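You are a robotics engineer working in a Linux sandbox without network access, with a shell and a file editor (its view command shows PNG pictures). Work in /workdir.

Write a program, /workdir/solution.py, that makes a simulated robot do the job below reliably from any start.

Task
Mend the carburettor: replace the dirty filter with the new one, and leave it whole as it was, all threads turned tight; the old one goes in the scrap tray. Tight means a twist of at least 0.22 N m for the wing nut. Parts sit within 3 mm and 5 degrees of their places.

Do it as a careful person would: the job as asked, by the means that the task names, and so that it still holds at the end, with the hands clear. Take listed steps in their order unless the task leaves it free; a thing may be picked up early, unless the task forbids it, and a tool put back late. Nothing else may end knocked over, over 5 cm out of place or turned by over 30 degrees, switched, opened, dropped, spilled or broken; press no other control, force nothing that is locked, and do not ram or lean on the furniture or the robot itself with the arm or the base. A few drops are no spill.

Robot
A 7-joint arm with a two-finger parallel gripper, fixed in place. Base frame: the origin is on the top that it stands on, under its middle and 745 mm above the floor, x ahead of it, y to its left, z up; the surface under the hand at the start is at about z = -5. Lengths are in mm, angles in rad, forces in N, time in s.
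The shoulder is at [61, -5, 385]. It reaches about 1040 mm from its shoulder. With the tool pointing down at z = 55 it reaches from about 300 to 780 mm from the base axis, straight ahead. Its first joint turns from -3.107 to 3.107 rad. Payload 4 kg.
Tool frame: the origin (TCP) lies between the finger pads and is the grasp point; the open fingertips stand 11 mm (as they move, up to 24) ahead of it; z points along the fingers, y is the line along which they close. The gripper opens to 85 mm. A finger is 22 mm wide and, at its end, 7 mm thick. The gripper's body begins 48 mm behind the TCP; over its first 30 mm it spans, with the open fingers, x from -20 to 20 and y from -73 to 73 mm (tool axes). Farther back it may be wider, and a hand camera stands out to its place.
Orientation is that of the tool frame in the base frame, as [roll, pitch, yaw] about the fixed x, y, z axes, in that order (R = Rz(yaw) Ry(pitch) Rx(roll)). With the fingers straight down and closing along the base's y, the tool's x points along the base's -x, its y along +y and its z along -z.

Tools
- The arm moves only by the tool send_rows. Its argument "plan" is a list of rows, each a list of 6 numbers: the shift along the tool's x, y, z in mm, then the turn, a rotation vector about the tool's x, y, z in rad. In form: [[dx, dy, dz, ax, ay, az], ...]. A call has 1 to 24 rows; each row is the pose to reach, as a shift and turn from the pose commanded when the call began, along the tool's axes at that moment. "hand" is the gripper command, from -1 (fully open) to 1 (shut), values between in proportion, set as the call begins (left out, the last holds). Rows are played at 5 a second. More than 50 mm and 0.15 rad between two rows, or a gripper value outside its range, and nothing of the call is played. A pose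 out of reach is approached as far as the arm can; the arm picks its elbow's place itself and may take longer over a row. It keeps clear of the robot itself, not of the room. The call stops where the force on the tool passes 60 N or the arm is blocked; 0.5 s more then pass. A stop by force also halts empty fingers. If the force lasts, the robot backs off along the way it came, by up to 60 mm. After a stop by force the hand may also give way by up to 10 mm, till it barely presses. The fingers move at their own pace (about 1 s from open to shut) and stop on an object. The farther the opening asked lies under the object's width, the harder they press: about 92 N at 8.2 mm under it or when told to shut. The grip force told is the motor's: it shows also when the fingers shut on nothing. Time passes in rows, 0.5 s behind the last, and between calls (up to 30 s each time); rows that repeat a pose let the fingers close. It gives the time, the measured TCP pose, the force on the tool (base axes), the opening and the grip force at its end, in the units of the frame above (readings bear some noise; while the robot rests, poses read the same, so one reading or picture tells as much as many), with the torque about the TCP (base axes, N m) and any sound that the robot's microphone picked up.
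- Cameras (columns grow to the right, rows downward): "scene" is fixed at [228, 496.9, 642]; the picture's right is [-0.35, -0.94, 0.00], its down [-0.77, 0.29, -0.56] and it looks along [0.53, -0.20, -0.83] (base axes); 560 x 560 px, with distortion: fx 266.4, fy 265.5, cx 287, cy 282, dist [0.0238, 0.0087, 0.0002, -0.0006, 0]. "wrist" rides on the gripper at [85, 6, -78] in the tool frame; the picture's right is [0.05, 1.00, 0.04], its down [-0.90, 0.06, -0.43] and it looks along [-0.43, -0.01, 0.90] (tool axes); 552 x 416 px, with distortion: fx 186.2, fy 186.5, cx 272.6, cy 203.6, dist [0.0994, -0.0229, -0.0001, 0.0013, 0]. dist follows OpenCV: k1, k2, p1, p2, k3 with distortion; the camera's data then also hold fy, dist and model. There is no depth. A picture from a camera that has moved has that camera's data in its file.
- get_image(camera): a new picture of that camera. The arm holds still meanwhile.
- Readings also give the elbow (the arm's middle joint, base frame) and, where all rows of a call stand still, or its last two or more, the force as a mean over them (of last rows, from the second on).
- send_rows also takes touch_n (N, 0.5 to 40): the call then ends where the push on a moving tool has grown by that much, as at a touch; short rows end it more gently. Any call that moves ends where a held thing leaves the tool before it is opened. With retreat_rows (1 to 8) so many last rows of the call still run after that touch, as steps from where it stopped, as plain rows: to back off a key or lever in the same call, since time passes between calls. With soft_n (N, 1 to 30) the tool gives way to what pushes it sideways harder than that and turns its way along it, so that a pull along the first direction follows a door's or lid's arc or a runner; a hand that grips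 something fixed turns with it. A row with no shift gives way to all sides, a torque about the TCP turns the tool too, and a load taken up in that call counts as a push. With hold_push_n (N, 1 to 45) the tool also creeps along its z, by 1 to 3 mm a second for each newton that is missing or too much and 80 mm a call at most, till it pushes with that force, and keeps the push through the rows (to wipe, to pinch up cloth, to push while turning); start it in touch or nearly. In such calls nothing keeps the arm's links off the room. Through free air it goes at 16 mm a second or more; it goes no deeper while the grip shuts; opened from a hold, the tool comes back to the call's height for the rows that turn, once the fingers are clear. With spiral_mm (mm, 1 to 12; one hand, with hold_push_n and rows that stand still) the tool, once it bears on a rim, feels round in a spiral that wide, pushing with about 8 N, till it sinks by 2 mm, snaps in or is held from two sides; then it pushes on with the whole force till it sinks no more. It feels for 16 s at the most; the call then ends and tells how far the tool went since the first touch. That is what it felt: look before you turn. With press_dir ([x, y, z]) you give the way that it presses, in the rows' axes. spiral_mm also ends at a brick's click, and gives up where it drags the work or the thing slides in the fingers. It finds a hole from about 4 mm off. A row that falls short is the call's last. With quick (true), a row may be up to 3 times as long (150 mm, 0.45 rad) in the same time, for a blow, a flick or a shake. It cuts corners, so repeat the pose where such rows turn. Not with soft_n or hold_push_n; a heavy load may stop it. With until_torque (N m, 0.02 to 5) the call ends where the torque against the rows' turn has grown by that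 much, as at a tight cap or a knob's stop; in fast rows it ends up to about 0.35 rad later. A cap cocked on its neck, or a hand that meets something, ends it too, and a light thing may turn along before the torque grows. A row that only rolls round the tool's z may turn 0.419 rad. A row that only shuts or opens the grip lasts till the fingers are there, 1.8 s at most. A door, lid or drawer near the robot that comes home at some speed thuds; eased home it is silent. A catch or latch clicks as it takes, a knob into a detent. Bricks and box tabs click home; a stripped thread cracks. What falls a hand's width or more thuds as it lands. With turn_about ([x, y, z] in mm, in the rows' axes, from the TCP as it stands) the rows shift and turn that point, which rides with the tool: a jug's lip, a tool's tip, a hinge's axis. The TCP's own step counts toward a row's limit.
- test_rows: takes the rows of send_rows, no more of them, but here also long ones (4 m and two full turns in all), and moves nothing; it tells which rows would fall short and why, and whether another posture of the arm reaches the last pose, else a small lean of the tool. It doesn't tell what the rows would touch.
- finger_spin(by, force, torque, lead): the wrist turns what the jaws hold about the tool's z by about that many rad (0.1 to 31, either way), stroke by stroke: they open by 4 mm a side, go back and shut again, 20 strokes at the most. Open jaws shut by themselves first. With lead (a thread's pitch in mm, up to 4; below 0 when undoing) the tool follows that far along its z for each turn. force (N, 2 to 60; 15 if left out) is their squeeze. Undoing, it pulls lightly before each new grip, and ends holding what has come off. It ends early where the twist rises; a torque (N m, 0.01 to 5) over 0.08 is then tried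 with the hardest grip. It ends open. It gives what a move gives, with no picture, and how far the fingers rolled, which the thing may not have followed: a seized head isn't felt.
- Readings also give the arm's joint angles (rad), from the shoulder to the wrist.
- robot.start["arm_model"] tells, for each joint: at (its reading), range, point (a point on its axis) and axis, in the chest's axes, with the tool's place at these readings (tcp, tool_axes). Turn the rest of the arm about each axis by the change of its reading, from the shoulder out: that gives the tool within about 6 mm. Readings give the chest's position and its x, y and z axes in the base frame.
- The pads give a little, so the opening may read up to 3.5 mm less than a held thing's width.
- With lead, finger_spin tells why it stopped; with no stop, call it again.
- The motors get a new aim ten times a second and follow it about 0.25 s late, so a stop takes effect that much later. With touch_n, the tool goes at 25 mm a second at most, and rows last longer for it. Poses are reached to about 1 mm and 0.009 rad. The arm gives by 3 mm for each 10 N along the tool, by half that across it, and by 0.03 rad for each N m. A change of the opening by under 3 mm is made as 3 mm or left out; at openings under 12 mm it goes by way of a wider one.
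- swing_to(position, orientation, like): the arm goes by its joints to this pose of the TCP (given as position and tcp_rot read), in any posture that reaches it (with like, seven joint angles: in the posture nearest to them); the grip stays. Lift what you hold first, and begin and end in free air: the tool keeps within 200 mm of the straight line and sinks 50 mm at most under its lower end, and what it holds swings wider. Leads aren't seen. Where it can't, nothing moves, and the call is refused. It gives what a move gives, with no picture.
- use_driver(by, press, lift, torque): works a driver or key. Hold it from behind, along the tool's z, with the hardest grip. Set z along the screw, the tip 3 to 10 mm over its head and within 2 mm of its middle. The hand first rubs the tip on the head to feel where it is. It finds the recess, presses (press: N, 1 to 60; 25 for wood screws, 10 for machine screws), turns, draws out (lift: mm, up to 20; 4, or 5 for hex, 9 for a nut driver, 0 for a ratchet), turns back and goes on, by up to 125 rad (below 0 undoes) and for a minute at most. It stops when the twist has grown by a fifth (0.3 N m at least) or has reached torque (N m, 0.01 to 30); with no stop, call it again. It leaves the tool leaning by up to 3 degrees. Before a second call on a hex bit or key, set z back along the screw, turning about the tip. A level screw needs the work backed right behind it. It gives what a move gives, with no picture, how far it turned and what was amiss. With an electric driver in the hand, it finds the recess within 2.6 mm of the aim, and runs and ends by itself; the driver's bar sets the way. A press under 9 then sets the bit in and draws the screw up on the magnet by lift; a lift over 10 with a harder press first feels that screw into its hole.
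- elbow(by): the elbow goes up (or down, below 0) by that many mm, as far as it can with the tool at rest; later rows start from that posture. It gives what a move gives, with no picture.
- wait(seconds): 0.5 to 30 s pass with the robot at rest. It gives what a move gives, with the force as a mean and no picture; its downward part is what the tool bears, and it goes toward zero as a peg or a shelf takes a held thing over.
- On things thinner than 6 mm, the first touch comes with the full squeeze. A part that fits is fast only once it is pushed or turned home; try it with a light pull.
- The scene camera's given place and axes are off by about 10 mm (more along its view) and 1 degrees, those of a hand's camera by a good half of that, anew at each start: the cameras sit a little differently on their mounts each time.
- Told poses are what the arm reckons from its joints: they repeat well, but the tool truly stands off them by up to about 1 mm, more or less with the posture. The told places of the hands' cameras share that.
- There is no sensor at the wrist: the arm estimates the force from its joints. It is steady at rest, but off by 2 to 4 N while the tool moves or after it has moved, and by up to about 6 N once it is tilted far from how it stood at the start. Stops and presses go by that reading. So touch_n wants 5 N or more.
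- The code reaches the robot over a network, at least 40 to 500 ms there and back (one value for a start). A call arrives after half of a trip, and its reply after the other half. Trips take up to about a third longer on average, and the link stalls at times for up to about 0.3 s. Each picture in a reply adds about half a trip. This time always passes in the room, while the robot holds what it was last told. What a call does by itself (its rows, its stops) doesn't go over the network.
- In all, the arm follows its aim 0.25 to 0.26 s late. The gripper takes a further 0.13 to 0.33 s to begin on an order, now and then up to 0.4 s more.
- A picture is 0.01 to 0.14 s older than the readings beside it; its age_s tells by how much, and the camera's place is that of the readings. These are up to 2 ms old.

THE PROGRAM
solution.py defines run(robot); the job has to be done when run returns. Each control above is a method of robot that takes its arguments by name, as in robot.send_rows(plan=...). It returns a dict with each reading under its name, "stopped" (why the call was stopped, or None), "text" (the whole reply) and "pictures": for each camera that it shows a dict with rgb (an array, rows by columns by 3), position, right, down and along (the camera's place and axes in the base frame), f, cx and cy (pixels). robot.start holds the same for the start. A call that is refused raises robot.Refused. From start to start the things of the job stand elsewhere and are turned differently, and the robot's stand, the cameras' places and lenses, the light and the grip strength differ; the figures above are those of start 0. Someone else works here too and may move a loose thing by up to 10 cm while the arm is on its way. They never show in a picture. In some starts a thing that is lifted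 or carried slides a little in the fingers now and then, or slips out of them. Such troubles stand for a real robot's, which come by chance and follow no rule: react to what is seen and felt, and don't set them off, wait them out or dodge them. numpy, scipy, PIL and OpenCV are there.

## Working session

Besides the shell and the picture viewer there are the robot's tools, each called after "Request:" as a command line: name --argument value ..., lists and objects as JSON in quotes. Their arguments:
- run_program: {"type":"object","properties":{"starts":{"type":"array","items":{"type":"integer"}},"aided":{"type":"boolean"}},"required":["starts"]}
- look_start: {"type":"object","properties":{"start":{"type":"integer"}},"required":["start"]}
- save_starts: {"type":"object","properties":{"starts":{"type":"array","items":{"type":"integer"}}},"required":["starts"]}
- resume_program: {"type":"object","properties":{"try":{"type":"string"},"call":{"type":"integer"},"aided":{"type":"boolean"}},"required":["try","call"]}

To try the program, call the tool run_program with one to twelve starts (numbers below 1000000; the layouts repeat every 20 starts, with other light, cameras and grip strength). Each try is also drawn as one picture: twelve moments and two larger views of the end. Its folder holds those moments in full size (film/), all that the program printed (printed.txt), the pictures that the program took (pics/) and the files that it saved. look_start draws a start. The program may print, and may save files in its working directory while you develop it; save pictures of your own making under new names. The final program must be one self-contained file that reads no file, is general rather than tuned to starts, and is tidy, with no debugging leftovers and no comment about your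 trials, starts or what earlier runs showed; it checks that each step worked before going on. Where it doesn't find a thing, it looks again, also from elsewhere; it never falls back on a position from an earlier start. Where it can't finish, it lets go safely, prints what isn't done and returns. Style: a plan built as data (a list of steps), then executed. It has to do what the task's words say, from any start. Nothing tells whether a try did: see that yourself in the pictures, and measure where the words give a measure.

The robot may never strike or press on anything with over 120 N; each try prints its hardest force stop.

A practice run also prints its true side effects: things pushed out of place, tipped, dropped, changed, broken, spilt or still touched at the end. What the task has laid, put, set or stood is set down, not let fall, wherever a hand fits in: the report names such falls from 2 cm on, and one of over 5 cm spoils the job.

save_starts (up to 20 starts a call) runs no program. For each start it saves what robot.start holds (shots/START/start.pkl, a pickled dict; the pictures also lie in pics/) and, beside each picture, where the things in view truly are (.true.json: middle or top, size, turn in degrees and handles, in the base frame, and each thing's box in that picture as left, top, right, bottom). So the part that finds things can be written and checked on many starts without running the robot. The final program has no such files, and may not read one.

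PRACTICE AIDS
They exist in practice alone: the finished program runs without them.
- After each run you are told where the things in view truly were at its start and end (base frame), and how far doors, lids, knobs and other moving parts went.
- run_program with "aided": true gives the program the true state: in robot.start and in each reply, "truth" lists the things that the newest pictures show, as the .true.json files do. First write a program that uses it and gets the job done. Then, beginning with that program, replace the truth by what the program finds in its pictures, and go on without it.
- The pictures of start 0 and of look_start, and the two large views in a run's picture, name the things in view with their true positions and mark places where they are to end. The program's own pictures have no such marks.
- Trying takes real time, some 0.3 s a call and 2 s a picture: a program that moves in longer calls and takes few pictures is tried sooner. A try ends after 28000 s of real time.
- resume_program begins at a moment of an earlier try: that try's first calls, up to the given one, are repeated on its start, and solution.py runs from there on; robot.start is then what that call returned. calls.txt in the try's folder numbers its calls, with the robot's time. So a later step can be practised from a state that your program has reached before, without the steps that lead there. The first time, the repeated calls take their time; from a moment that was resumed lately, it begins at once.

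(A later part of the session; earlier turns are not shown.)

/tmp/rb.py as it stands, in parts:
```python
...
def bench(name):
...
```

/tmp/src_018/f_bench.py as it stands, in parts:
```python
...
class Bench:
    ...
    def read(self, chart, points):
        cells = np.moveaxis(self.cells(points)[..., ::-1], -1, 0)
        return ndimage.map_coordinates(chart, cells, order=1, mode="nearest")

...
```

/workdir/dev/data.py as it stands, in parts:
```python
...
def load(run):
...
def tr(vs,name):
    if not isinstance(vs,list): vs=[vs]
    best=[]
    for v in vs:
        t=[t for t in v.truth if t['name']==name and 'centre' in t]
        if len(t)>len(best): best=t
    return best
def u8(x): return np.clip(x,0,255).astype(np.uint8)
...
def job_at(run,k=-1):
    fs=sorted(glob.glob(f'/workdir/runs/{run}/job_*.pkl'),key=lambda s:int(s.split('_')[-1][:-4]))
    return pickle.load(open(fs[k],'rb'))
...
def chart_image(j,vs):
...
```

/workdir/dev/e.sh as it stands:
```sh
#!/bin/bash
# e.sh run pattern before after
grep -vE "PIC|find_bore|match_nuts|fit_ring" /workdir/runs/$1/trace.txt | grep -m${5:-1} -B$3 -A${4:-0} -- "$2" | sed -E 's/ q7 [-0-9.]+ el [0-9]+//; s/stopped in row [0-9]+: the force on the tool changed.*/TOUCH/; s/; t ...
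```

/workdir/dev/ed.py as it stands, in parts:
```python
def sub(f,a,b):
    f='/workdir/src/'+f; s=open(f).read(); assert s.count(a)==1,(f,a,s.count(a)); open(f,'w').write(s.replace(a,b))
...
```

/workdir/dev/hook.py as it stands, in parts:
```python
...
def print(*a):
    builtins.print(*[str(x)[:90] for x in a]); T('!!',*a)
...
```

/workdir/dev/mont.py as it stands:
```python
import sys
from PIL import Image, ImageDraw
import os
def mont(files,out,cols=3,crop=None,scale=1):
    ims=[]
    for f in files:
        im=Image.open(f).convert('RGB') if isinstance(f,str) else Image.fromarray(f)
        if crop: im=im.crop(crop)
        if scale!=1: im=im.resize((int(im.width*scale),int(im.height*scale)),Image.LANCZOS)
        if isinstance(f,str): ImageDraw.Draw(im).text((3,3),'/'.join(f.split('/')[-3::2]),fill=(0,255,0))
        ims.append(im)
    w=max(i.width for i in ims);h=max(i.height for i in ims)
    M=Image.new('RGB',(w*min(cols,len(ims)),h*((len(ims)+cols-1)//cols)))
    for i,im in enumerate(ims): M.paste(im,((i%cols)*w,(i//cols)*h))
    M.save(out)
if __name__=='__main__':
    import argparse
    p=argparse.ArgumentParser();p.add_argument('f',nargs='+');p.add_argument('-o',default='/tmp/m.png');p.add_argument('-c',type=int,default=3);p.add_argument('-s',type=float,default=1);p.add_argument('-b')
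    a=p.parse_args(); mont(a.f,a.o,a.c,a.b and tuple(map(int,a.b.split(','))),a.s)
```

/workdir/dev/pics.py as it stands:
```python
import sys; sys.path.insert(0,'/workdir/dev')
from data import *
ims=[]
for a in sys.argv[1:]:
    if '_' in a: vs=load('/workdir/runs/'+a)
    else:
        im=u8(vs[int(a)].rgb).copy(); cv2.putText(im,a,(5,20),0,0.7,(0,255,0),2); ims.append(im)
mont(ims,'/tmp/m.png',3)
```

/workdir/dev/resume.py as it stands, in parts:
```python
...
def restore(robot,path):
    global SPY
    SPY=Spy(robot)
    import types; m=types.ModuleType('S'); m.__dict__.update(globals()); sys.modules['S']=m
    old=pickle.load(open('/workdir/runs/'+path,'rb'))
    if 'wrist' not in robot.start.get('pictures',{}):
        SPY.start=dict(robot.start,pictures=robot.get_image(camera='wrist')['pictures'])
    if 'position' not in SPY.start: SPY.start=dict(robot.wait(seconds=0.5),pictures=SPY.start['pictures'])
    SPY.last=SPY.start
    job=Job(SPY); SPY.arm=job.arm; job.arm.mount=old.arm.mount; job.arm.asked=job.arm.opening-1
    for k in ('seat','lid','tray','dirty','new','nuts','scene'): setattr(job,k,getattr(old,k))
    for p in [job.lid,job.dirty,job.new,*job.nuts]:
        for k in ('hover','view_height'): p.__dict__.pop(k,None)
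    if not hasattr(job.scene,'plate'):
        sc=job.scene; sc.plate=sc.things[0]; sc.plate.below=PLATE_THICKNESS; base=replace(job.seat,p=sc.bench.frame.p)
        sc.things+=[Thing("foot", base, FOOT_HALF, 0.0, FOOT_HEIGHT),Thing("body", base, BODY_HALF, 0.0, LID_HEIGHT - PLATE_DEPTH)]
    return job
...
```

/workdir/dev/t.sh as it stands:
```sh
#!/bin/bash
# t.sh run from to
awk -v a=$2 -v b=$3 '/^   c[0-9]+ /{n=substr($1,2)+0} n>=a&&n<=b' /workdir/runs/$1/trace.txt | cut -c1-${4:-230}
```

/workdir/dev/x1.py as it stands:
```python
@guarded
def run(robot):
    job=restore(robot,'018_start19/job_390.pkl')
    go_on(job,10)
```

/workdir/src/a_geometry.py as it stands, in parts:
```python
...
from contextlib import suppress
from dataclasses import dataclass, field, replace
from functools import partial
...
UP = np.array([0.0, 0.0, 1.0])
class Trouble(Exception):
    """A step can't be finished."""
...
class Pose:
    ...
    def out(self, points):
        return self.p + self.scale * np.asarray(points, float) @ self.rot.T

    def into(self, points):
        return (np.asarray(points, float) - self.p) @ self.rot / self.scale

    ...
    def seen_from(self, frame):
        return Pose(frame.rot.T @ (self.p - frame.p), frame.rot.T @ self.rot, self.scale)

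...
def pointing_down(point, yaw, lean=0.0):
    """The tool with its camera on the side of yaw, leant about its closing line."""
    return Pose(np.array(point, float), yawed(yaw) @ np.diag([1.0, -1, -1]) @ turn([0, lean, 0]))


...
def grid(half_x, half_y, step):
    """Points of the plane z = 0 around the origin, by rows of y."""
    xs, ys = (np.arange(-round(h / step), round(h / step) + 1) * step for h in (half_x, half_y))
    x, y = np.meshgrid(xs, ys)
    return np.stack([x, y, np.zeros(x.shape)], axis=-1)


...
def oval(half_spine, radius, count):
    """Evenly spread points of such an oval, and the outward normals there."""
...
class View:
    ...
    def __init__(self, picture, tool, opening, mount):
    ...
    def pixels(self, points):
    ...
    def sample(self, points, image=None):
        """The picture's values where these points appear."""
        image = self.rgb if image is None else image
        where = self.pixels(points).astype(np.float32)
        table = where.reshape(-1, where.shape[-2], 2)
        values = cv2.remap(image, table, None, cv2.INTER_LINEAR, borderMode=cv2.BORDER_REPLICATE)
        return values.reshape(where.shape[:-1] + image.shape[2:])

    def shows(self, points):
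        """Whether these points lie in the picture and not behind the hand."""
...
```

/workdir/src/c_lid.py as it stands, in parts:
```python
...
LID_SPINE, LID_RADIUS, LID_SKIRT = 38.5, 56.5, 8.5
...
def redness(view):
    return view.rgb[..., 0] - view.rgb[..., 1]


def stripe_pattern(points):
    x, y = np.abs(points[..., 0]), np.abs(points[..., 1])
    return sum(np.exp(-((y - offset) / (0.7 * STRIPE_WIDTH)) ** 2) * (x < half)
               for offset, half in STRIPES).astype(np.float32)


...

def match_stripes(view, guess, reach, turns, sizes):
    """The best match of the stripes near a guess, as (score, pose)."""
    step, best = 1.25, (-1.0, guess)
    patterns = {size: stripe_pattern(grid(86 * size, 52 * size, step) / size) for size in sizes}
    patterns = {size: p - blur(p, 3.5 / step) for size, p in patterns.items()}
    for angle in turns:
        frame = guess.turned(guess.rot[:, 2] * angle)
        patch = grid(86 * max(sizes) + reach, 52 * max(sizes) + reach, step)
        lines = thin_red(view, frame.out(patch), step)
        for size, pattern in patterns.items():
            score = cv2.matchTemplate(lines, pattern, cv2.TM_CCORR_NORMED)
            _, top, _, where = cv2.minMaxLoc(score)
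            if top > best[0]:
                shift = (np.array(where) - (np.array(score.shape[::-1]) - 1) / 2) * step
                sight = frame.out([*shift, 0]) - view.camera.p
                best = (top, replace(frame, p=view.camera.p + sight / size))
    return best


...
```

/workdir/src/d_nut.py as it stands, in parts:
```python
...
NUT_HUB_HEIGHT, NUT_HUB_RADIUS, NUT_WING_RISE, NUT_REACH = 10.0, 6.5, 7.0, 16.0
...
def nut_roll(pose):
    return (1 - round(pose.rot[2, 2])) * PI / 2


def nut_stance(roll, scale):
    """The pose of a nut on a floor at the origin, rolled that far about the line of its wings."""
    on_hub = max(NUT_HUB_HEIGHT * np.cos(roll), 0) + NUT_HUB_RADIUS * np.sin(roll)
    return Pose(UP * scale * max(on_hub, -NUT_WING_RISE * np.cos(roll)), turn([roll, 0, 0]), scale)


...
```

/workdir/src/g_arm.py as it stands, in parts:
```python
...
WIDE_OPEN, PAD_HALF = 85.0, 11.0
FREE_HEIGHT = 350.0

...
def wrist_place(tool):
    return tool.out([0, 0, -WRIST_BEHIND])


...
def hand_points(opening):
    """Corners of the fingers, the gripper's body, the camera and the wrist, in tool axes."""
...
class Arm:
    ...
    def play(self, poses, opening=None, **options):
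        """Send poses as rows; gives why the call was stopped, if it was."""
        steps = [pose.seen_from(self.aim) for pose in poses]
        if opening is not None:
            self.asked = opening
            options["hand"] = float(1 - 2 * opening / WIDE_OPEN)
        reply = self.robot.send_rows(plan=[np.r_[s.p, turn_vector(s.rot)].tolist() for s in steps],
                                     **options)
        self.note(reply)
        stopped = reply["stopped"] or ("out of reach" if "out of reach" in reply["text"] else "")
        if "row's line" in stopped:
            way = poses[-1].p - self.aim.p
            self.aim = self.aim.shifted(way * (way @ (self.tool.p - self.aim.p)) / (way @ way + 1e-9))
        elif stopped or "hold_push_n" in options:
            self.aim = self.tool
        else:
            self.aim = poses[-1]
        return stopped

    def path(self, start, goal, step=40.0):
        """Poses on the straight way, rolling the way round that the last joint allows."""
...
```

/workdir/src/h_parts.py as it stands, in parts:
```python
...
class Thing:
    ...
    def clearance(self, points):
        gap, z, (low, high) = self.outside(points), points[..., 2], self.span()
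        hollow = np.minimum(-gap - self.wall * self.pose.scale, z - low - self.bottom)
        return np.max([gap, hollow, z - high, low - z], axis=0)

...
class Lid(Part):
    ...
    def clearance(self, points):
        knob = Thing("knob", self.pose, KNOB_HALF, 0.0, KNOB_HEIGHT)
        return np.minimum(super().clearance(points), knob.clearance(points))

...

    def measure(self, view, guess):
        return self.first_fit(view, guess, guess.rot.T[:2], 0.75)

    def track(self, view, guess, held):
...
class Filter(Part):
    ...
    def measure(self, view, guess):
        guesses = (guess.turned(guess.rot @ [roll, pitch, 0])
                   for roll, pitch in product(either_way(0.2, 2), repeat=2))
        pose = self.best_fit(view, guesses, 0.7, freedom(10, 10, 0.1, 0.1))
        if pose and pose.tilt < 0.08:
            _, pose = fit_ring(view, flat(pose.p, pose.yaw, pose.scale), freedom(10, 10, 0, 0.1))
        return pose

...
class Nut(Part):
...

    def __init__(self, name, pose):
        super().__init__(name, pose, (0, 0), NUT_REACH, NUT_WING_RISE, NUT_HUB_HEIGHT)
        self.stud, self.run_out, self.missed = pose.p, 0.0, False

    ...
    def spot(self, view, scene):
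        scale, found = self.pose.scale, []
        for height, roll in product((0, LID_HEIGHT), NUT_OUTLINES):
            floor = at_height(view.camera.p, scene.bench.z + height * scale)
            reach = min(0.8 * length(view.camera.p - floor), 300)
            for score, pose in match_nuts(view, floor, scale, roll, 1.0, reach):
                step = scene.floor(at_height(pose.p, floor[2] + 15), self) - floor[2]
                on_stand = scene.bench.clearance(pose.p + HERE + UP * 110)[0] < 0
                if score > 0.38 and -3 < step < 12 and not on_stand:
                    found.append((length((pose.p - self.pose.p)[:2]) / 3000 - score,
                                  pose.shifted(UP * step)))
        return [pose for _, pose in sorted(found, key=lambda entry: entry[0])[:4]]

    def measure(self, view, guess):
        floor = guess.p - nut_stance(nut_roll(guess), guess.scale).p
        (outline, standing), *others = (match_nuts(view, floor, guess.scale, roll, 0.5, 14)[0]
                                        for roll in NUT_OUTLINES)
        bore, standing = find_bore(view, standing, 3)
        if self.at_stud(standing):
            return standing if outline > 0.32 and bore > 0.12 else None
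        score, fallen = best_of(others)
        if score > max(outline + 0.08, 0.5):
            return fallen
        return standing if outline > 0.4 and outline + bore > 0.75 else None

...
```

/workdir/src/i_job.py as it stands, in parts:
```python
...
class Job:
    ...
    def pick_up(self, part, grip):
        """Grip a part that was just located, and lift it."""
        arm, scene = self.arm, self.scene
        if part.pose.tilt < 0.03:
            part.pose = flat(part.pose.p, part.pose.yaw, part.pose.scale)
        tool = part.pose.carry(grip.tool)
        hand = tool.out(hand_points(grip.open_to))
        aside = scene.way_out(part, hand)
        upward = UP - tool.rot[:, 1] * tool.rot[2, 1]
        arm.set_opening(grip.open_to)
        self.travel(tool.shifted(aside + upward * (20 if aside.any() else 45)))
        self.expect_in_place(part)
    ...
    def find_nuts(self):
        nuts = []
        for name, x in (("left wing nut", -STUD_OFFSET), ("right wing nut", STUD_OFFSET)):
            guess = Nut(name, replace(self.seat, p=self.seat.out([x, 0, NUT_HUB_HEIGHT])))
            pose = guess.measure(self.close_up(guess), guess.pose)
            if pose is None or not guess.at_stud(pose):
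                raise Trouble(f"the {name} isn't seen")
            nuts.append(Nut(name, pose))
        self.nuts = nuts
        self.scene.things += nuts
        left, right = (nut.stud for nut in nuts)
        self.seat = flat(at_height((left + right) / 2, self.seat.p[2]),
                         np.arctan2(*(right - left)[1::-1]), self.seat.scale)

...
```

View /tmp/m.png

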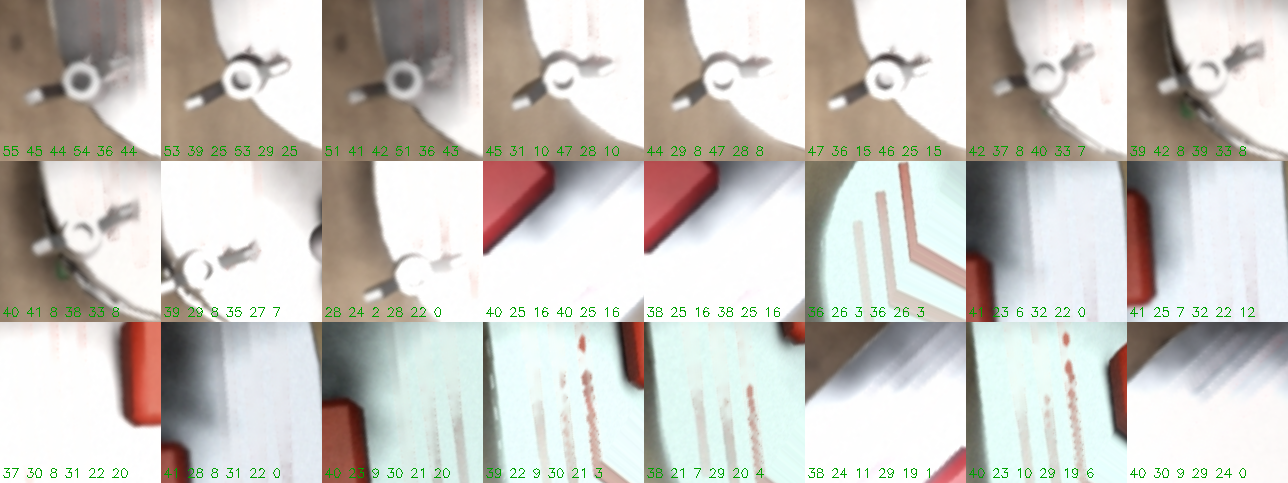

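Request:
resume_program --try "018_start19" --call 390 --aided true

```text
start 19: the program ran to its end; ended at 1052 s after 71 calls; force stops 0; side effects: af lid is still touched; picture: runs/019_start19/film.png
truly, at the start (base frame, mm): new filter middle [672.0, -399.0, 14.0], turned -46.0 degrees; air cleaner lid middle [602.0, -233.0, 112.0], turned 96.0 degrees; wing nut middle [608.0, -289.0, 117.0], turned 96.0 degrees; wing nut middle [595.0, -176.0, 117.0], turned 96.0 degrees; dirty filter middle [602.0, -233.0, 84.0], turned 96.0 degrees; scrap tray top [595.0, 12.0, -3.0], turned 97.0 degrees; carburettor leaflet middle [295.0, -158.0, 125.0], turned 93.0 degrees; kit box leaflet middle [385.0, -640.0, 125.0], turned -84.0 degrees; hub bearing middle [154.0, -347.0, 4.0], turned -96.0 degrees
truly, at the end (base frame, mm): new filter middle [601.0, -233.0, 84.0], turned 96.0 degrees; air cleaner lid middle [601.0, -233.0, 112.0], turned 96.0 degrees; dirty filter middle [608.0, 9.0, 18.0], turned -83.0 degrees; scrap tray top [595.0, 12.0, -3.0], turned 97.0 degrees; white lens middle [609.0, -658.0, 18.0], turned 155.0 degrees; kit box leaflet middle [385.0, -640.0, 125.0], turned -84.0 degrees
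truly, parts that move: blue kit box left front ear turns from 90 (shut) to 0 (open) degrees: -0 at the start, -0 to -0 on the way, -0 at the end; blue kit box inner wall turns from 90 (shut) to 0 (open) degrees: -0 at the start, -0 to -0 on the way, -0 at the end; blue kit box wall top turns from 90 (shut) to 0 (open) degrees: -0 at the start, -0 to -0 on the way, -0 at the end; blue kit box front wall turns from 90 (shut) to 0 (open) degrees: -0 at the start, -0 to -0 on the way, -0 at the end; blue kit box left side turns from 90 (shut) to 0 (open) degrees: 0 at the start, 0 to 0 on the way, 0 at the end
screw the left wing nut tight: stopped in row 19: the arm was blocked (hand on something o
screw the left wing nut tight: stopped in row 19: the arm was blocked (hand on something o
screw the left wing nut tight: stopped in row 20: the arm was blocked; the commanded pose 
screw the left wing nut tight: stopped in row 22: the arm was blocked (hand on something o
screw the left wing nut tight: stopped in row 20: the arm was blocked (hand on something o
screw the left wing nut tight: stopped in row 19: the arm was blocked (hand on something o
screw the left wing nut tight: stopped in row 23: the arm was blocked (hand on something o
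screw the left wing nut tight: stopped in row 19: the arm was blocked (hand on something o
FAILED screw the left wing nut tight
```

```bash
cd /workdir && dev/e.sh 019_start19 "!!" 12 3 1; python3 - <<'E'
import sys; sys.path.insert(0,'/workdir/dev')
from data import *
print(open('/workdir/runs/019_start19/trace.txt').read().split('!!')[1][:300])
E
ls runs/019_start19/film
```

```text
===== screw the left wing nut tight call 0
 c1 look_at/travel/move t 775.7 [ 574.4 -423.2 123.9] y-39.2 t0.1 F [-0.1, -1.5, 0] Mz -0.16 w 85.1 g 0.1
 c2 look_at/travel/move t 779.5 [ 574.6 -423.2 53.6] y-39.2 t0.1 F [1.4, -0.9, 0.8] Mz 0.09 w 85.1 g 0.0
 c3 close_up/look_at/set_opening t 780.4 [ 574.7 -423.2 54. ] y-39.2 t0.1 F [1.4, -0.9, 0.8] Mz 0.09 w 85.1 g 0.1
 * measure left wing nut [ 638.6 -474.5 -1.1] y147.4 t0.0 d [ 0.5 -1. -2.9] TRUE [638, -475, 1] y-33.0 t180 z[-8, 9]
 * pick_up left wing nut rough True cost 9.0 tool [ 635.3 -472.4 20. ] y-32.6 t17.2
 c5 transfer/pick_up/set_opening t 794.2 [ 574.7 -423.2 53.8] y-39.2 t0.1 F [1.4, -0.9, 0.8] Mz 0.1 w 30.4 g 0.1
 c6 travel/rise_for/move t 797.5 [ 575.2 -422.8 283.1] y-39.2 t0.1 F [-0.2, 0.5, -0.7] Mz -0.21 w 30.4 g 0.0
 c7 pick_up/travel/move t 801.9 [ 610.8 -417. 310.3] y-30.8 t56.3 F [2.6, -0.2, 5.3] Mz -0.16 w 30.4 g 0.2 the wrist leant on something, up to 61 N hardest press of base, trunk or arm so far
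!! screw the left wing nut tight: stopped in row 19: the arm was blocked (hand on something outside)
 c8 attempt/attempt/let_go t 802.9 [ 610.7 -416.9 310.5] y-30.6 t56.3 F [2.6, -0.2, 5.3] Mz -0.17 w 30.4 g 0.0 the wrist leant on something, up to 9 N hardest press of base, trunk or arm so 
 c9 look_at/travel/move t 808.0 [ 574. -422.1 65.3] y-39.3 t6.8 F [-0.7, 0.4, 1.2] Mz -0.15 w 30.4 g 0.1 the wrist leant on something, up to 5 N hardest press of base, trunk or arm so far: 5
 c10 look_at/travel/move t 809.8 [ 573.4 -422.2 44.4] y-39.3 t6.8 F [-0.4, -0.4, 0.6] Mz 0.07 w 30.4 g 0.1 hardest press of base, trunk or arm so far: 53 N

 screw the left wing nut tight: stopped in row 19: the arm was blocked (hand on something outside); the commanded pose is now the measured one
   c8 attempt/attempt/let_go t 802.9 [ 610.7 -416.9  310.5] y-30.6 t56.3 F [2.6, -0.2, 5.3] Mz -0.17 w 30.4 g 0.0 q7 -0.43 el 328 the wrist leant on somethin
00_0s.png
01_39s.png
02_77s.png
03_117s.png
04_169s.png
05_239s.png
06_332s.png
07_468s.png
08_648s.png
09_759s.png
10_891s.png
11_1052s.png
```

View /workdir/runs/019_start19/film.png

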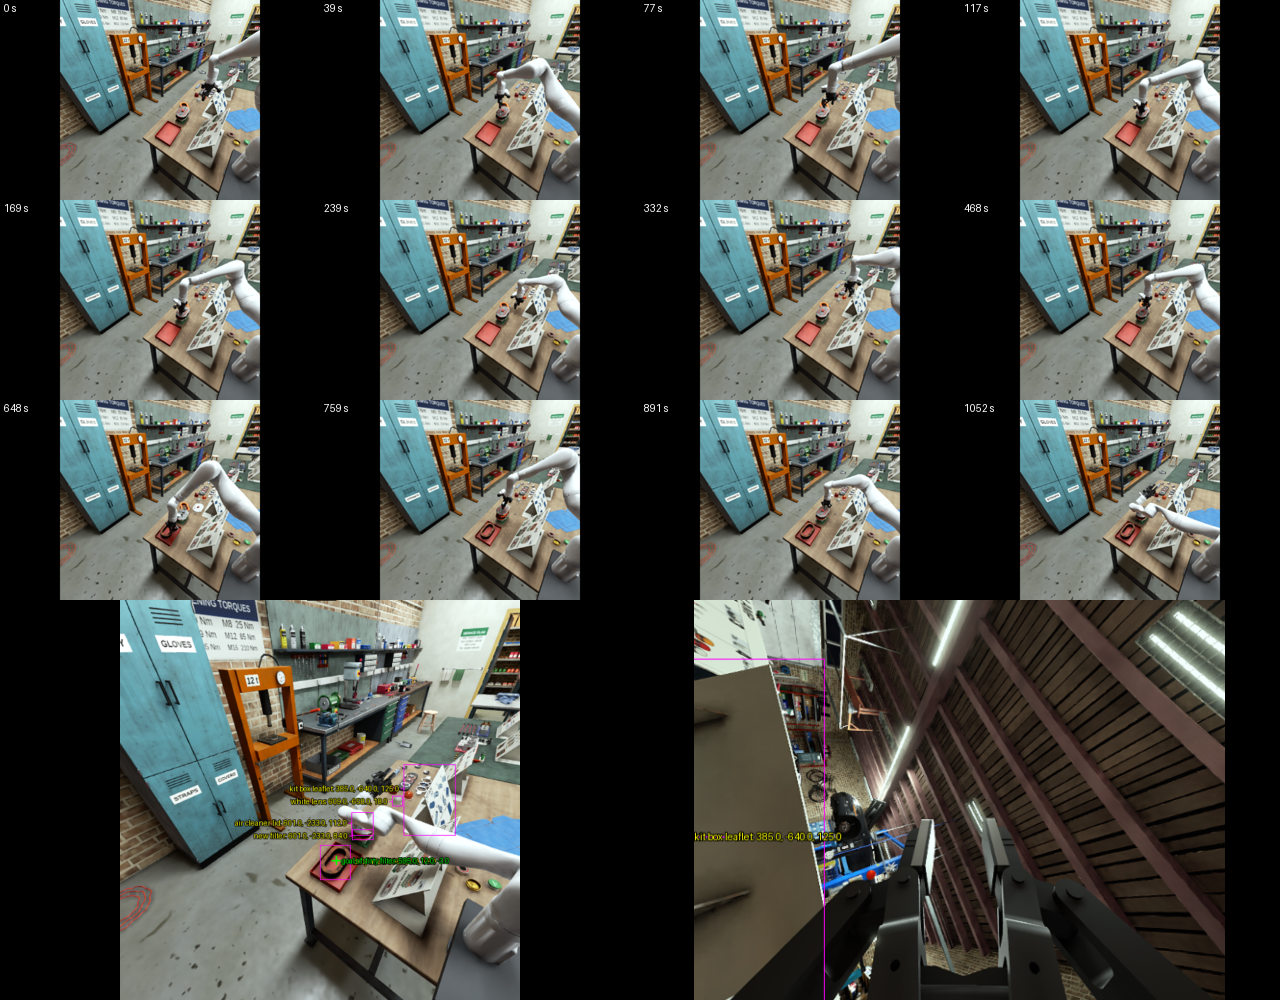

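```bash
cd /workdir && cat > /tmp/ed1.py <<'E'
import sys; sys.path.insert(0,'/workdir/dev')
from ed import *
sub('i_job.py','if part.pose.tilt < 0.03:','if part.pose.rot[2, 2] > np.cos(0.03):')
sub('g_arm.py','''        steps = [pose.seen_from(self.aim) for pose in poses]
''','''        if any(pose.rot[2, 2] > -np.cos(MOST_LEAN) for pose in poses):
            raise Trouble("the hand would have to lean too far")
        steps = [pose.seen_from(self.aim) for pose in poses]
''')
sub('g_arm.py','FREE_HEIGHT = 350.0','FREE_HEIGHT, MOST_LEAN = 350.0, 1.15')
sub('c_lid.py','def match_stripes','''def without_stripes(view, lid):
    """The picture with the stripes of a lid in this pose painted out."""
    points = grid(78, 48, 0.3)
    points = lid.out(points[stripe_pattern(points * [0.97, 1, 1]) > 0.2])
    mask = np.zeros(view.rgb.shape[:2], np.uint8)
    columns, rows = np.round(view.pixels(points[view.shows(points)])).astype(int).T
    mask[rows, columns] = 1
    plain = np.median(view.sample(lid.out(grid(70, 20, 2)), redness(view)))
    mask &= ndimage.binary_dilation(redness(view) > plain + 12)
    wiped = copy(view)
    wiped.rgb = np.float32(cv2.inpaint(np.uint8(view.rgb), mask, 2, cv2.INPAINT_TELEA))
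    return wiped


def match_stripes''')
sub('a_geometry.py','from dataclasses','from copy import copy\nfrom dataclasses')
sub('h_parts.py','''    def __init__(self, name, pose):
        super().__init__(name, pose, (0, 0), NUT_REACH, NUT_WING_RISE, NUT_HUB_HEIGHT)
        self.stud, self.run_out, self.missed = pose.p, 0.0, False''','''    def __init__(self, name, pose, lid):
        super().__init__(name, pose, (0, 0), NUT_REACH, NUT_WING_RISE, NUT_HUB_HEIGHT)
        self.lid, self.stud, self.run_out, self.missed = lid, pose.p, 0.0, False''')
sub('h_parts.py','''        scale, found = self.pose.scale, []
''','''        view, scale, found = without_stripes(view, self.lid.pose), self.pose.scale, []
''')
sub('h_parts.py','''        floor = guess.p - nut_stance(nut_roll(guess), guess.scale).p
''','''        view = without_stripes(view, self.lid.pose)
        floor = guess.p - nut_stance(nut_roll(guess), guess.scale).p
''')
sub('h_parts.py','''        return standing if outline > 0.4 and outline + bore > 0.75 else None''','''        on_lid = abs(self.lid.clearance(standing.out(-UP * NUT_HUB_HEIGHT))) < 2
        return standing if outline > 0.4 and (on_lid or outline + bore > 0.75) else None''')
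sub('h_parts.py','''    def measure(self, view, guess):
        view = without''','''    def measure(self, view, guess):
        """On the bright lid it shows only faintly."""
        view = without''')
sub('i_job.py','''            guess = Nut(name, replace(self.seat, p=self.seat.out([x, 0, NUT_HUB_HEIGHT])))
''','''            place = self.seat.out([x, 0, NUT_HUB_HEIGHT])
            guess = Nut(name, replace(self.seat, p=place), self.lid)
''')
sub('i_job.py','Nut(name, pose))','Nut(name, pose, self.lid))')
E
python3 /tmp/ed1.py; sed -i "s/^    if not hasattr(job.scene,'plate'):/    for n in job.nuts: n.lid=job.lid\n&/" dev/resume.py; dev/build.sh dev/resume.py dev/x1.py
```

```text
(no output)
```

Request:
resume_program --try "018_start19" --call 390 --aided true

```text
start 19: the program ran to its end; ended at 1861 s after 463 calls; force stops 0; side effects: none; picture: runs/020_start19/film.png
truly, at the start (base frame, mm): new filter middle [672.0, -399.0, 14.0], turned -46.0 degrees; air cleaner lid middle [602.0, -233.0, 112.0], turned 96.0 degrees; wing nut middle [608.0, -289.0, 117.0], turned 96.0 degrees; wing nut middle [595.0, -176.0, 117.0], turned 96.0 degrees; dirty filter middle [602.0, -233.0, 84.0], turned 96.0 degrees; scrap tray top [595.0, 12.0, -3.0], turned 97.0 degrees; carburettor leaflet middle [295.0, -158.0, 125.0], turned 93.0 degrees; kit box leaflet middle [385.0, -640.0, 125.0], turned -84.0 degrees; hub bearing middle [154.0, -347.0, 4.0], turned -96.0 degrees
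truly, at the end (base frame, mm): new filter middle [602.0, -233.0, 84.0], turned 97.0 degrees; air cleaner lid middle [601.0, -233.0, 112.0], turned 96.0 degrees; wing nut middle [540.0, -351.0, -1.0], turned -72.0 degrees; wing nut middle [595.0, -176.0, 117.0], turned -22.0 degrees; dirty filter middle [608.0, 9.0, 18.0], turned -83.0 degrees; scrap tray top [595.0, 12.0, -3.0], turned 97.0 degrees; carburettor leaflet middle [295.0, -158.0, 125.0], turned 93.0 degrees; kit box leaflet middle [380.0, -640.0, 125.0], turned -82.0 degrees; white lens middle [609.0, -658.0, 18.0], turned 155.0 degrees; scrap tray middle [595.0, 12.0, 8.0], turned 97.0 degrees; hub bearing middle [154.0, -347.0, 4.0], turned -96.0 degrees; blue kit box inner wall middle [183.0, -523.0, -6.0], turned to -0.0 degrees (shut 90.0, open 0.0); blue kit box left front ear middle [251.0, -626.0, -6.0], turned to -0.0 degrees (shut 90.0, open 0.0)
truly, parts that move: blue kit box left front ear turns from 90 (shut) to 0 (open) degrees: -0 at the start, -0 to -0 on the way, -0 at the end; blue kit box inner wall turns from 90 (shut) to 0 (open) degrees: -0 at the start, -0 to -0 on the way, -0 at the end; blue kit box wall top turns from 90 (shut) to 0 (open) degrees: -0 at the start, -0 to -0 on the way, -0 at the end; blue kit box front wall turns from 90 (shut) to 0 (open) degrees: -0 at the start, -0 to -0 on the way, -0 at the end; blue kit box left side turns from 90 (shut) to 0 (open) degrees: 0 at the start, 0 to 0 on the way, 0 at the end
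screw the left wing nut tight: the left wing nut is nowhere to be seen
screw the left wing nut tight: the left wing nut is nowhere to be seen
screw the left wing nut tight: the fingers miss the left wing nut
screw the right wing nut tight: stopped in row 7: the held thing left the tool; the comman
screw the right wing nut tight: the fingers meet something at the right wing nut
screw the right wing nut tight: the fingers meet something at the right wing nut
screw the right wing nut tight: the fingers meet something at the right wing nut
screw the right wing nut tight: the fingers meet something at the right wing nut
screw the right wing nut tight: the fingers meet something at the right wing nut
screw the right wing nut tight: the fingers meet something at the right wing nut
screw the right wing nut tight: the fingers meet something at the right wing nut
FAILED screw the right wing nut tight
```

```bash
cd /workdir && cat > dev/s.sh <<'E'
#!/bin/bash
# s.sh run : summary of events
awk '/PIC/{p=$3} /^   c[0-9]+ /{c=$1} /^ \* (measure|pick_up|lower)|^!!|^=====|leant|heard/{print c,"p" p,$0}' /workdir/runs/$1/trace.txt | sed -E 's/ q7 [-0-9.]+ el [0-9]+//; s/; the commanded.*//; s/  +/ /g; s/\.0([],])/\1/g; s/ d \[[^]]*\]| d None//; s/ wing nut//; s/\* //' | cut -c1-150
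E
chmod +x dev/s.sh; dev/s.sh 020_start19 | awk '/None/{n++; if(n>2) next} !/None/{n=0} 1' | head -48
```

```text
 p ===== screw the left tight call 0
c4 p0 measure left [ 639.1 -474.5 -1.1] y147.4 t0.0 TRUE [638, -475, 1] y-33.0 t180 z[-8, 9]
c4 p0 pick_up left rough True cost 9.0 tool [ 635.8 -472.4 20. ] y-32.6 t17.2
c19 p6 lower left goal [ 624.6 -423.3 -1.1] y-83.3 t0.0 tool z 19.5
c25 p7 measure left [ 625.2 -422.6 -1.1] y96.3 t0.0 TRUE [625, -423, 1] y-84.0 t180 z[-8, 9]
c25 p7 pick_up left rough False cost 0.0 tool [ 622.7 -422.8 18.6] y-173.7 t28.6
c42 p13 lower left goal [ 548.1 -492.6 -2.1] y-15.8 t65.9 tool z 8.4
c48 p14 measure left None TRUE [548, -492, -2] y-16.0 t120 z[-12, 8]
c51 p15 measure left None TRUE [525, -399, 1] y145.0 t0 z[-8, 9]
c113 p35 !! screw the left tight: the left wing nut is nowhere to be seen
c118 p36 measure left None TRUE [548, -492, -2] y-16.0 t120 z[-12, 8]
c121 p37 measure left None TRUE [525, -399, 1] y145.0 t0 z[-8, 9]
c187 p58 !! screw the left tight: the left wing nut is nowhere to be seen
c191 p59 measure left [ 548.7 -491.9 -1.6] y-17.1 t90.0 TRUE [548, -492, -2] y-16.0 t120 z[-12, 8]
c191 p59 pick_up left rough True cost 3.0 tool [ 548.7 -491.9 17.8] y-17.1 t0.0
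c207 p65 lower left goal [ 582.5 -476.5 -1.6] y-173.3 t90.0 tool z 20.9
c215 p66 measure left [ 585.2 -477.5 -1.6] y-176.5 t90.0 TRUE [585, -479, -1] y-173.0 t90 z[-12, 10]
c215 p66 pick_up left rough False cost 0.0 tool [ 584.7 -470.5 18.5] y-86.5 t31.5
c225 p68 !! screw the left tight: the fingers miss the left wing nut
c230 p69 measure left [ 590.6 -480. -1.6] y-170.5 t90.0 TRUE [590, -480, -1] y-175.0 t90 z[-12, 10]
c230 p69 pick_up left rough False cost 0.0 tool [ 589.4 -473. 18.5] y-80.5 t31.5
c247 p75 lower left goal [ 548.1 -492.6 3.6] y-15.8 t24.1 tool z 18.4
c256 p76 measure left [ 551.7 -490.2 1.9] y174.5 t0.0 TRUE [551, -490, 1] y1.0 t0 z[-8, 9]
c256 p76 pick_up left rough False cost 0.0 tool [ 551.7 -490.2 18.4] y-5.5 t0.0
c272 p82 lower left goal [ 595.4 -175.9 125.6] y71.8 t0.0 tool z 142.2
c284 p83 measure left [ 595.9 -175.6 122.6] y63.2 t0.0 TRUE [595, -176, 122] y-124.0 t0 z[113, 130]
c342 p83 ===== screw the right tight call 342
c348 p84 measure right [ 525.5 -399.4 1.9] y144.4 t0.0 TRUE [525, -399, 1] y145.0 t0 z[-8, 9]
c348 p84 pick_up right rough False cost 0.0 tool [ 525.5 -399.4 18.4] y-35.6 t0.0
c361 p88 c361 bring_over/travel/move t 1548.1 [ 567.7 -342.4 163.9] y14.3 t0.1 F [-0.1, -0.9, -0.3] Mz -0.18 w 0.0 g 40.9 heard: thud stopped in row 7
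c361 p88 !! screw the right tight: stopped in row 7: the held thing left the tool
c366 p89 measure right None 
c369 p90 measure right None TRUE [595, -176, 117] y-22.0 t0 z[109, 126]
c374 p92 measure right [ 539.5 -350. -1.6] y-71.2 t90.0 
c374 p92 pick_up right rough True cost 16.0 tool [ 539.5 -350. 17.8] y-131.2 t0.0
c381 p93 !! screw the right tight: the fingers meet something at the right wing nut
c388 p94 measure right [ 539. -350. -1.6] y-71.2 t90.0 TRUE [540, -351, -1] y-72.0 t90 z[-12, 10]
c388 p94 pick_up right rough True cost 22.0 tool [ 541.6 -347.1 20. ] y-131.2 t17.2
c395 p95 !! screw the right tight: the fingers meet something at the right wing nut
c400 p96 measure right [ 539.5 -351. -1.6] y-74.2 t90.0 
c400 p96 pick_up right rough True cost 10.5 tool [ 539.5 -351. 17.8] y-104.2 t0.0
c407 p97 !! screw the right tight: the fingers meet something at the right wing nut
c412 p98 measure right [ 540.4 -349.6 -1.6] y-71.2 t90.0 
c412 p98 pick_up right rough True cost 16.0 tool [ 540.4 -349.6 17.8] y-131.2 t0.0
c419 p99 !! screw the right tight: the fingers meet something at the right wing nut
c426 p100 measure right [ 538.5 -351. -1.6] y-74.2 t90.0 TRUE [540, -351, -1] y-72.0 t90 z[-12, 10]
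c426 p100 pick_up right rough True cost 10.5 tool [ 538.5 -351. 17.8] y-104.2 t0.0
c435 p101 !! screw the right tight: the fingers meet something at the right wing nut
```

```bash
cd /workdir && dev/e.sh 020_start19 "fingers meet" 5 0 2;dev/e.sh 020_start19 "fingers miss" 6 0 1; dev/t.sh 020_start19 42 48 170 | sed -E 's/ q7 [-0-9.]+ el [0-9]+//;s/  +/ /g';  python3 dev/pics.py 020_start19 14 59 68 94 95 97
```

```text
 c377 pick_up/travel/move t 1586.2 [ 539.6 -349.2 92.9] y-131.0 t0.2 F [0.5, -0.4, 0.4] Mz -0.08 w 41.6 g 0.0
 c378 pick_up/travel/move t 1588.4 [ 539.8 -349.4 62.8] y-131.0 t0.2 F [0.2, 0.1, 0.7] Mz 0.07 w 41.6 g 0.1
 * track right wing nut [ 539.5 -350. -1.6] y-71.2 t90.0 d [0. 0. 0.] 
 c380 make_handy/transfer/pick_up t 1593.1 [ 539.8 -349.9 25.6] y-130.7 t0.4 F [-1.1, -0.2, 0.7] Mz -0.05 w 41.6 g 0.1 TOUCH
 c381 make_handy/transfer/pick_up t 1594.5 [ 539.5 -349.5 37.3] y-131.2 t0.0 F [-0.4, 0.6, -0.7] Mz -0.22 w 41.6 g 0.0
!! screw the right wing nut tight: the fingers meet something at the right wing nut
--
 c391 pick_up/travel/move t 1635.5 [ 541.5 -347. 84.7] y-131.3 t17.3 F [0.5, -0.7, 0.1] Mz -0.1 w 42.4 g 0.0
 c392 pick_up/travel/move t 1637.3 [ 541.8 -347.5 64.3] y-131.2 t17.3 F [0.1, 0.2, -0.1] Mz 0.14 w 42.4 g 0.0
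 * track right wing nut [ 539. -350. -1.6] y-71.2 t90.0 d [0. 0. 0.] 
 c394 make_handy/transfer/pick_up t 1640.5 [ 542.1 -347.5 44.8] y-131.1 t16.8 F [-0.6, -0.2, 0.2] Mz -0.07 w 42.4 g 0.0 TOUCH
 c395 make_handy/transfer/pick_up t 1641.6 [ 543.6 -346.8 43.8] y-130.9 t16.3 F [-1.6, 2.4, 8.1] Mz 0.2 w 42.4 g 0.1
!! screw the right wing nut tight: the fingers meet something at the right wing nut

 * track left wing nut [ 585.2 -477.5 -1.6] y-176.5 t90.0 d [0. 0. 0.] TRUE [585, -479, -1] y-173.0 t90 z[-12, 10]
 c221 stand_up/transfer/pick_up t 1251.6 [ 584.7 -470.3 18.6] y-86.5 t31.5 F [0.1, 0, 1.2] Mz 0.13 w 43.2 g 0.1
 * track left wing nut [ 585.2 -477.5 -1.6] y-176.5 t90.0 d [0. 0. 0.] TRUE [585, -479, -1] y-173.0 t90 z[-12, 10]
 c223 transfer/pick_up/set_opening t 1254.4 [ 586.3 -470.7 24.5] y-86.7 t31.7 F [-0.4, -0.9, 1.8] Mz -0.1 w 21.6 g 0.1 stopped in row 1: the held thing left the tool
 c224 transfer/pick_up/set_opening t 1255.4 [ 586.8 -470.9 23.9] y-86.7 t31.6 F [-0.1, -0.5, 1.1] Mz -0.07 w 43.2 g 0.0
 c225 stand_up/transfer/pick_up t 1256.9 [ 584.9 -471. 37.9] y-86.5 t31.3 F [-0.9, -0.7, 1.1] Mz -0.08 w 43.2 g 0.1
!! screw the left wing nut tight: the fingers miss the left wing nut

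 c42 PIC 13 bring_over/sense_load/look
 * track left wing nut [ 547.7 -492.4 10.1] y-15.9 t65.5 d [0. 0. 0.] TRUE [548.0, -491.0, 11.0] y-16.0 t114 z[2.0, 21.0]
 * lower left wing nut goal [ 548.1 -492.6 -2.1] y-15.8 t65.9 tool z 8.4
 c43 put_down/lower/feel t 852.3 [ 552.5 -476.3 17.9] y-105.9 t37.4 F [0.3, 0.3, 2.2] Mz -0.04 w 31.2 g 49.5 stopped in row 4: the force on the tool c
 c44 put_down/release/set_opening t 853.5 [ 552.4 -476.3 17.9] y-105.8 t37.4 F [0.3, 0.0, 1.4] Mz -0.06 w 43.5 g 0.1
 c45 put_down/release/move t 855.3 [ 552.6 -476.1 63.1] y-105.8 t37.3 F [0.9, -0.6, 1.4] Mz -0.21 w 43.5 g 0.1
 c46 look_at/travel/move t 857.8 [ 539. -413.3 50.5] y-85.5 t0.2 F [-1.1, -0.2, 0.5] Mz -0.05 w 43.5 g 0.1
 c47 close_up/look_at/set_opening t 859.5 [ 539.2 -413.3 50.4] y-85.5 t0.1 F [-1.0, -0.2, 0.6] Mz -0.04 w 85.1 g 0.0
 c48 PIC 14 close_up/look_at/look
 match_nuts False 0.5 0.27 [ 549.6 -489.5 1.9] y117.3 t0.0
 match_nuts True 0.5 0.43 [ 548.7 -491.9 -1.6] y-17.1 t90.0
 match_nuts Inv 0.5 0.27 [ 540.3 -489. -1.1] y27.1 t0.0
 find_bore -0.00
 * measure left wing nut None d None TRUE [548.0, -492.0, -2.0] y-16.0 t120 z[-12.0, 8.0]
```

View /tmp/m.png

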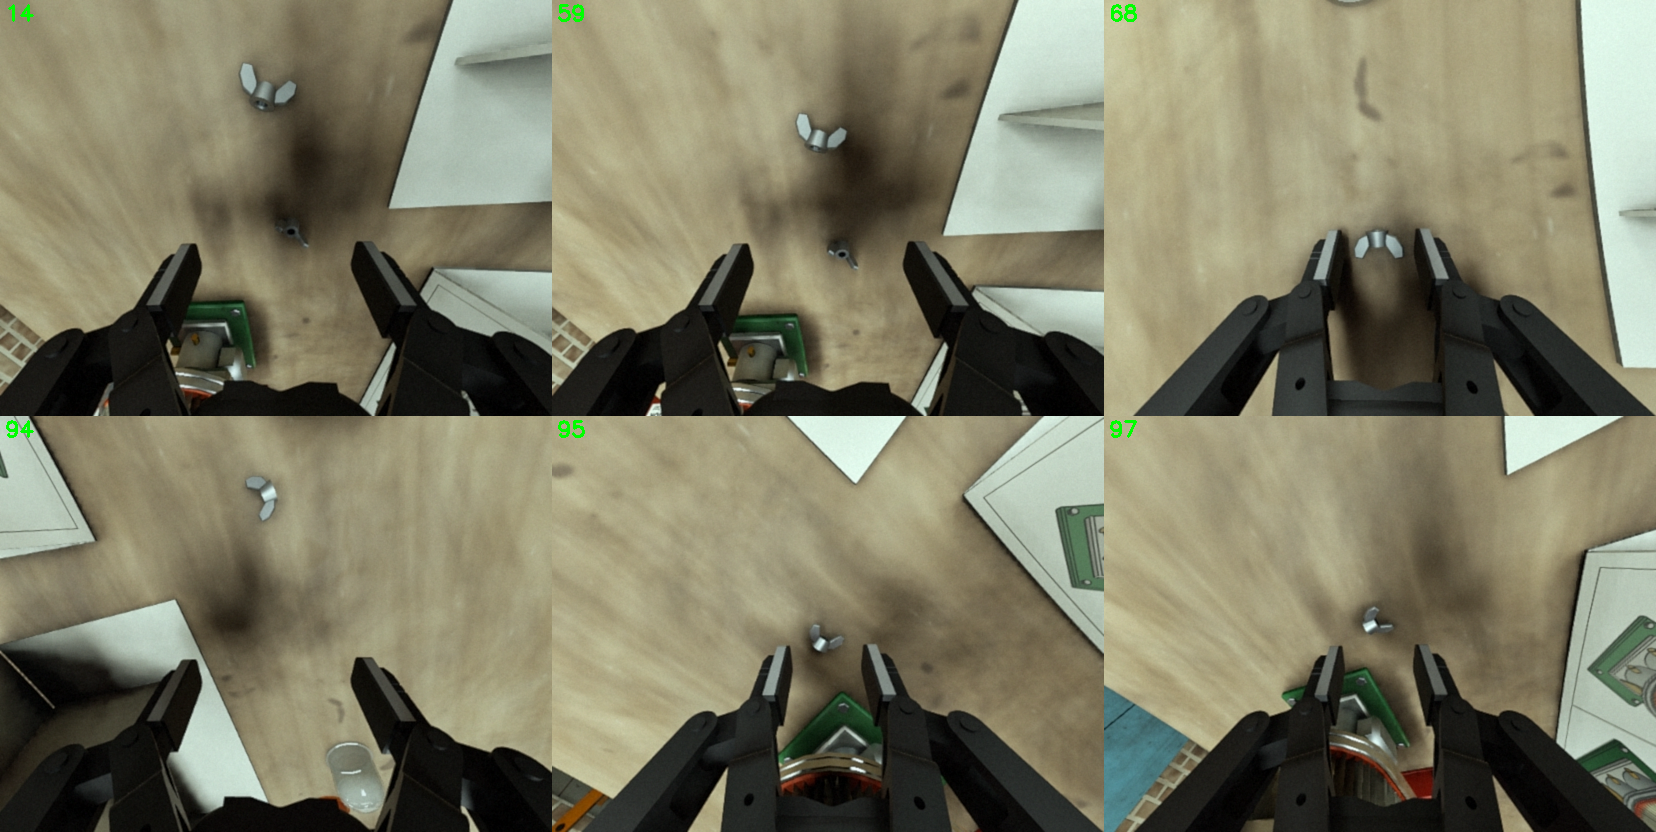

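```bash
cd /workdir && cat > /tmp/q.py <<'E'
import sys,re; sys.path.insert(0,'/workdir/dev')
from data import *
j=job_at('020_start19'); 
for l in open('/workdir/runs/020_start19/trace.txt'):
    m=re.search(r'(c\d+) \S*transfer/pick_up t \S+ \[(.*?)\] y(\S+) t(\S+) F (.*?\]).* el (\d+).*stopped',l)
    if m:
        t=pointing_down(np.array(m.group(2).split(),float),np.radians(float(m.group(3))),np.radians(float(m.group(4))))
        out=[]
        for z,r in ((0,55),(-41.5,56.5)):
            e=t.into(j.seat.out(oval(LID_SPINE,r,200)[0]+UP*z)); e=e[abs(e[:,1])<70]; out.append(e[np.argmax(e[:,0])])
        hp=t.out(hand_points(42))
        print(m.group(1),m.group(3),m.group(4),*out,'el',m.group(6),'bench clr %.0f'%j.scene.bench.clearance(hp).min(),'nut',t.into(j.nuts[1].stud))
vs=load('/workdir/runs/020_start19')
for k in (93,95,97,99): print(vs[k].st['elbow'],vs[k].st['joint angles'],wrist_place(vs[k].tool))
last=None
for i,v in enumerate(vs):
    t=tr(v,'kit box leaflet')
    if t and t[0]['centre']!=last: last=t[0]['centre']; print(i,t[0])
print(tr(vs,'carburettor leaflet'))
E
python3 /tmp/q.py; grep -n "leant" runs/020_start19/trace.txt | head -3 | cut -c1-250
```

```text
c380 -130.7 0.4 [-49.45   1.49 -83.48] [-48.27   1.11 -42.75] el 504 bench clr 9 nut [-90.45 -12.06 -93.58]
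c394 -131.1 16.8 [-26.23   2.   -74.71] [-36.6    1.61 -35.3 ] el 501 bench clr 38 nut [-62.8  -11.27 -96.  ]
c406 -104.0 0.6 [-40.83 -44.63 -84.17] [-39.79 -44.79 -43.43] el 483 bench clr 22 nut [-76.9  -51.54 -94.36]
c418 -130.8 1.0 [-47.97   3.19 -84.59] [-47.21   2.8  -43.85] el 499 bench clr 11 nut [-88.89 -10.3  -95.12]
c434 -103.9 1.2 [-39.85 -45.02 -84.59] [-39.23 -45.17 -43.85] el 488 bench clr 22 nut [-75.79 -51.99 -95.16]
c448 -131.3 0.6 [-49.15   2.3  -84.16] [-48.11   4.4  -43.42] el 505 bench clr 9 nut [-90.26 -10.83 -94.4 ]
c460 -131.1 1.2 [-47.02   2.5  -85.04] [-46.41   2.1  -44.3 ] el 507 bench clr 11 nut [-87.97 -10.78 -95.71]
[267.0, -336.8, 530.0] [-1.0, 1.23, -0.815, 1.262, 0.932, 1.028, -2.229] [ 539.37 -348.2   372.3 ]
[328.0, -299.1, 512.0] [-0.822, 1.276, -0.812, 1.178, 1.15, 1.274, -2.44] [ 602.31 -278.12  359.79]
[255.0, -352.0, 506.2] [-1.045, 1.29, -0.948, 1.248, 1.054, 1.112, -1.808] [ 539.67 -352.22  371.8 ]
[263.0, -343.2, 520.1] [-1.016, 1.255, -0.867, 1.25, 0.976, 1.063, -2.244] [ 540.3  -350.08  372.4 ]
0 {'name': 'kit box leaflet', 'centre': [385.0, -640.0, 125.0], 'size': [420.0, 193.0, 265.0], 'yaw': -84.0, 'tilt': 0, 'foot_top_z': [-8.0, 258.0]}
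31 {'name': 'kit box leaflet', 'centre': [380.0, -640.0, 125.0], 'size': [420.0, 193.0, 265.0], 'yaw': -82.0, 'tilt': 0, 'foot_top_z': [-8.0, 258.0]}
[{'name': 'carburettor leaflet', 'centre': [295.0, -158.0, 125.0], 'size': [420.0, 193.0, 265.0], 'yaw': 93.0, 'tilt': 0, 'foot_top_z': [-8.0, 258.0]}]
```

```bash
cd /workdir && grep -n "PIC 29 " -A22 runs/020_start19/trace.txt | grep "  c[0-9]" | sed -E 's/  +/ /g' | cut -c1-170; cat > /tmp/q.py <<'E'
import sys,re; sys.path.insert(0,'/workdir/dev')
from data import *
from PIL import Image
j=job_at('020_start19'); vs0=load('/workdir/runs/018_start19'); vs=load('/workdir/runs/020_start19')
im=chart_image(j,vs0)
fs=sorted(glob.glob('/workdir/runs/019_start19/film/*.png'))
a=np.array(Image.open(fs[-1]).convert('RGB')); b=np.array(Image.open(fs[0]).convert('RGB')); print(a.shape)
s=a.shape[0]/400
a=cv2.resize(a[int(170*s):int(250*s),int(220*s):int(300*s)],(440,440),interpolation=cv2.INTER_CUBIC)
b=cv2.resize(b[int(125*s):int(205*s),int(265*s):int(345*s)],(440,440),interpolation=cv2.INTER_CUBIC)
H=lambda x:cv2.resize(x,(int(x.shape[1]*440/x.shape[0]),440))
Image.fromarray(np.hstack([H(im),a,b,H(u8(vs[31].rgb))])).save('/tmp/m.png')
for k in (29,30,31): print(k,vs[k].tool.p,vs[k].st['elbow'],wrist_place(vs[k].tool),tr(vs[k],'kit box leaflet'))
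E
python3 /tmp/q.py
```

```text
199: c93 PIC 29 close_up/look_at/look
205- c94 travel/rise_for/move t 950.1 [ 484.9 -431.5 301.8] y12.1 t14.1 F [-0.7, -0.6, 1.7] Mz -0.03 w 85.1 g 0.1 q7 0.85 el 679
206- c95 look_at/travel/move t 952.7 [ 376.9 -457.9 302.2] y-55.2 t14.4 F [-0.6, 0.1, 0.3] Mz 0.01 w 85.1 g 0.1 q7 -0.19 el 748
207- c96 PIC 30 <genexpr>/look_at/look
214- c97 look_at/travel/move t 958.7 [ 540.8 -412.1 291. ] y-85.4 t0.2 F [-0.4, 0.1, 0.6] Mz -0.17 w 85.1 g 0.0 q7 -0.84 el 652
215- c98 look_at/travel/move t 964.1 [ 540. -412.2 173.2] y-85.4 t0.2 F [-1.0, -0.6, 1.4] Mz -0.03 w 85.1 g 0.0 q7 -0.86 el 615
216- c99 look_at/travel/move t 969.6 [ 540.3 -411.7 55. ] y-85.4 t0.2 F [-0.3, -0.4, 0.6] Mz 0.1 w 85.1 g 0.1 q7 -0.88 el 554
217- c100 look_at/travel/move t 970.6 [ 539.8 -412.5 50.6] y-85.4 t0.2 F [-0.1, -0.4, 0.4] Mz 0.12 w 85.1 g 0.2 q7 -0.88 el 551
218- c101 PIC 31 close_up/look_at/look
(400, 640, 3)
29 [ 483.3 -431.6  186.8] [164.0, -321.1, 637.1] [ 408.99 -447.39  486.83] []
30 [ 376.9 -457.9  302.2] [135.1, -199.0, 748.2] [ 333.17 -394.68  602.  ] []
31 [ 539.8 -412.5   50.6] [332.9, -274.0, 551.0] [ 540.91 -412.41  360.1 ] [{'name': 'kit box leaflet', 'centre': [380.0, -640.0, 125.0], 'size': [420.0, 193.0, 265.0], 'yaw': -82.0, 'tilt': 0, 'foot_top_z': [-8.0, 258.0]}]
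```

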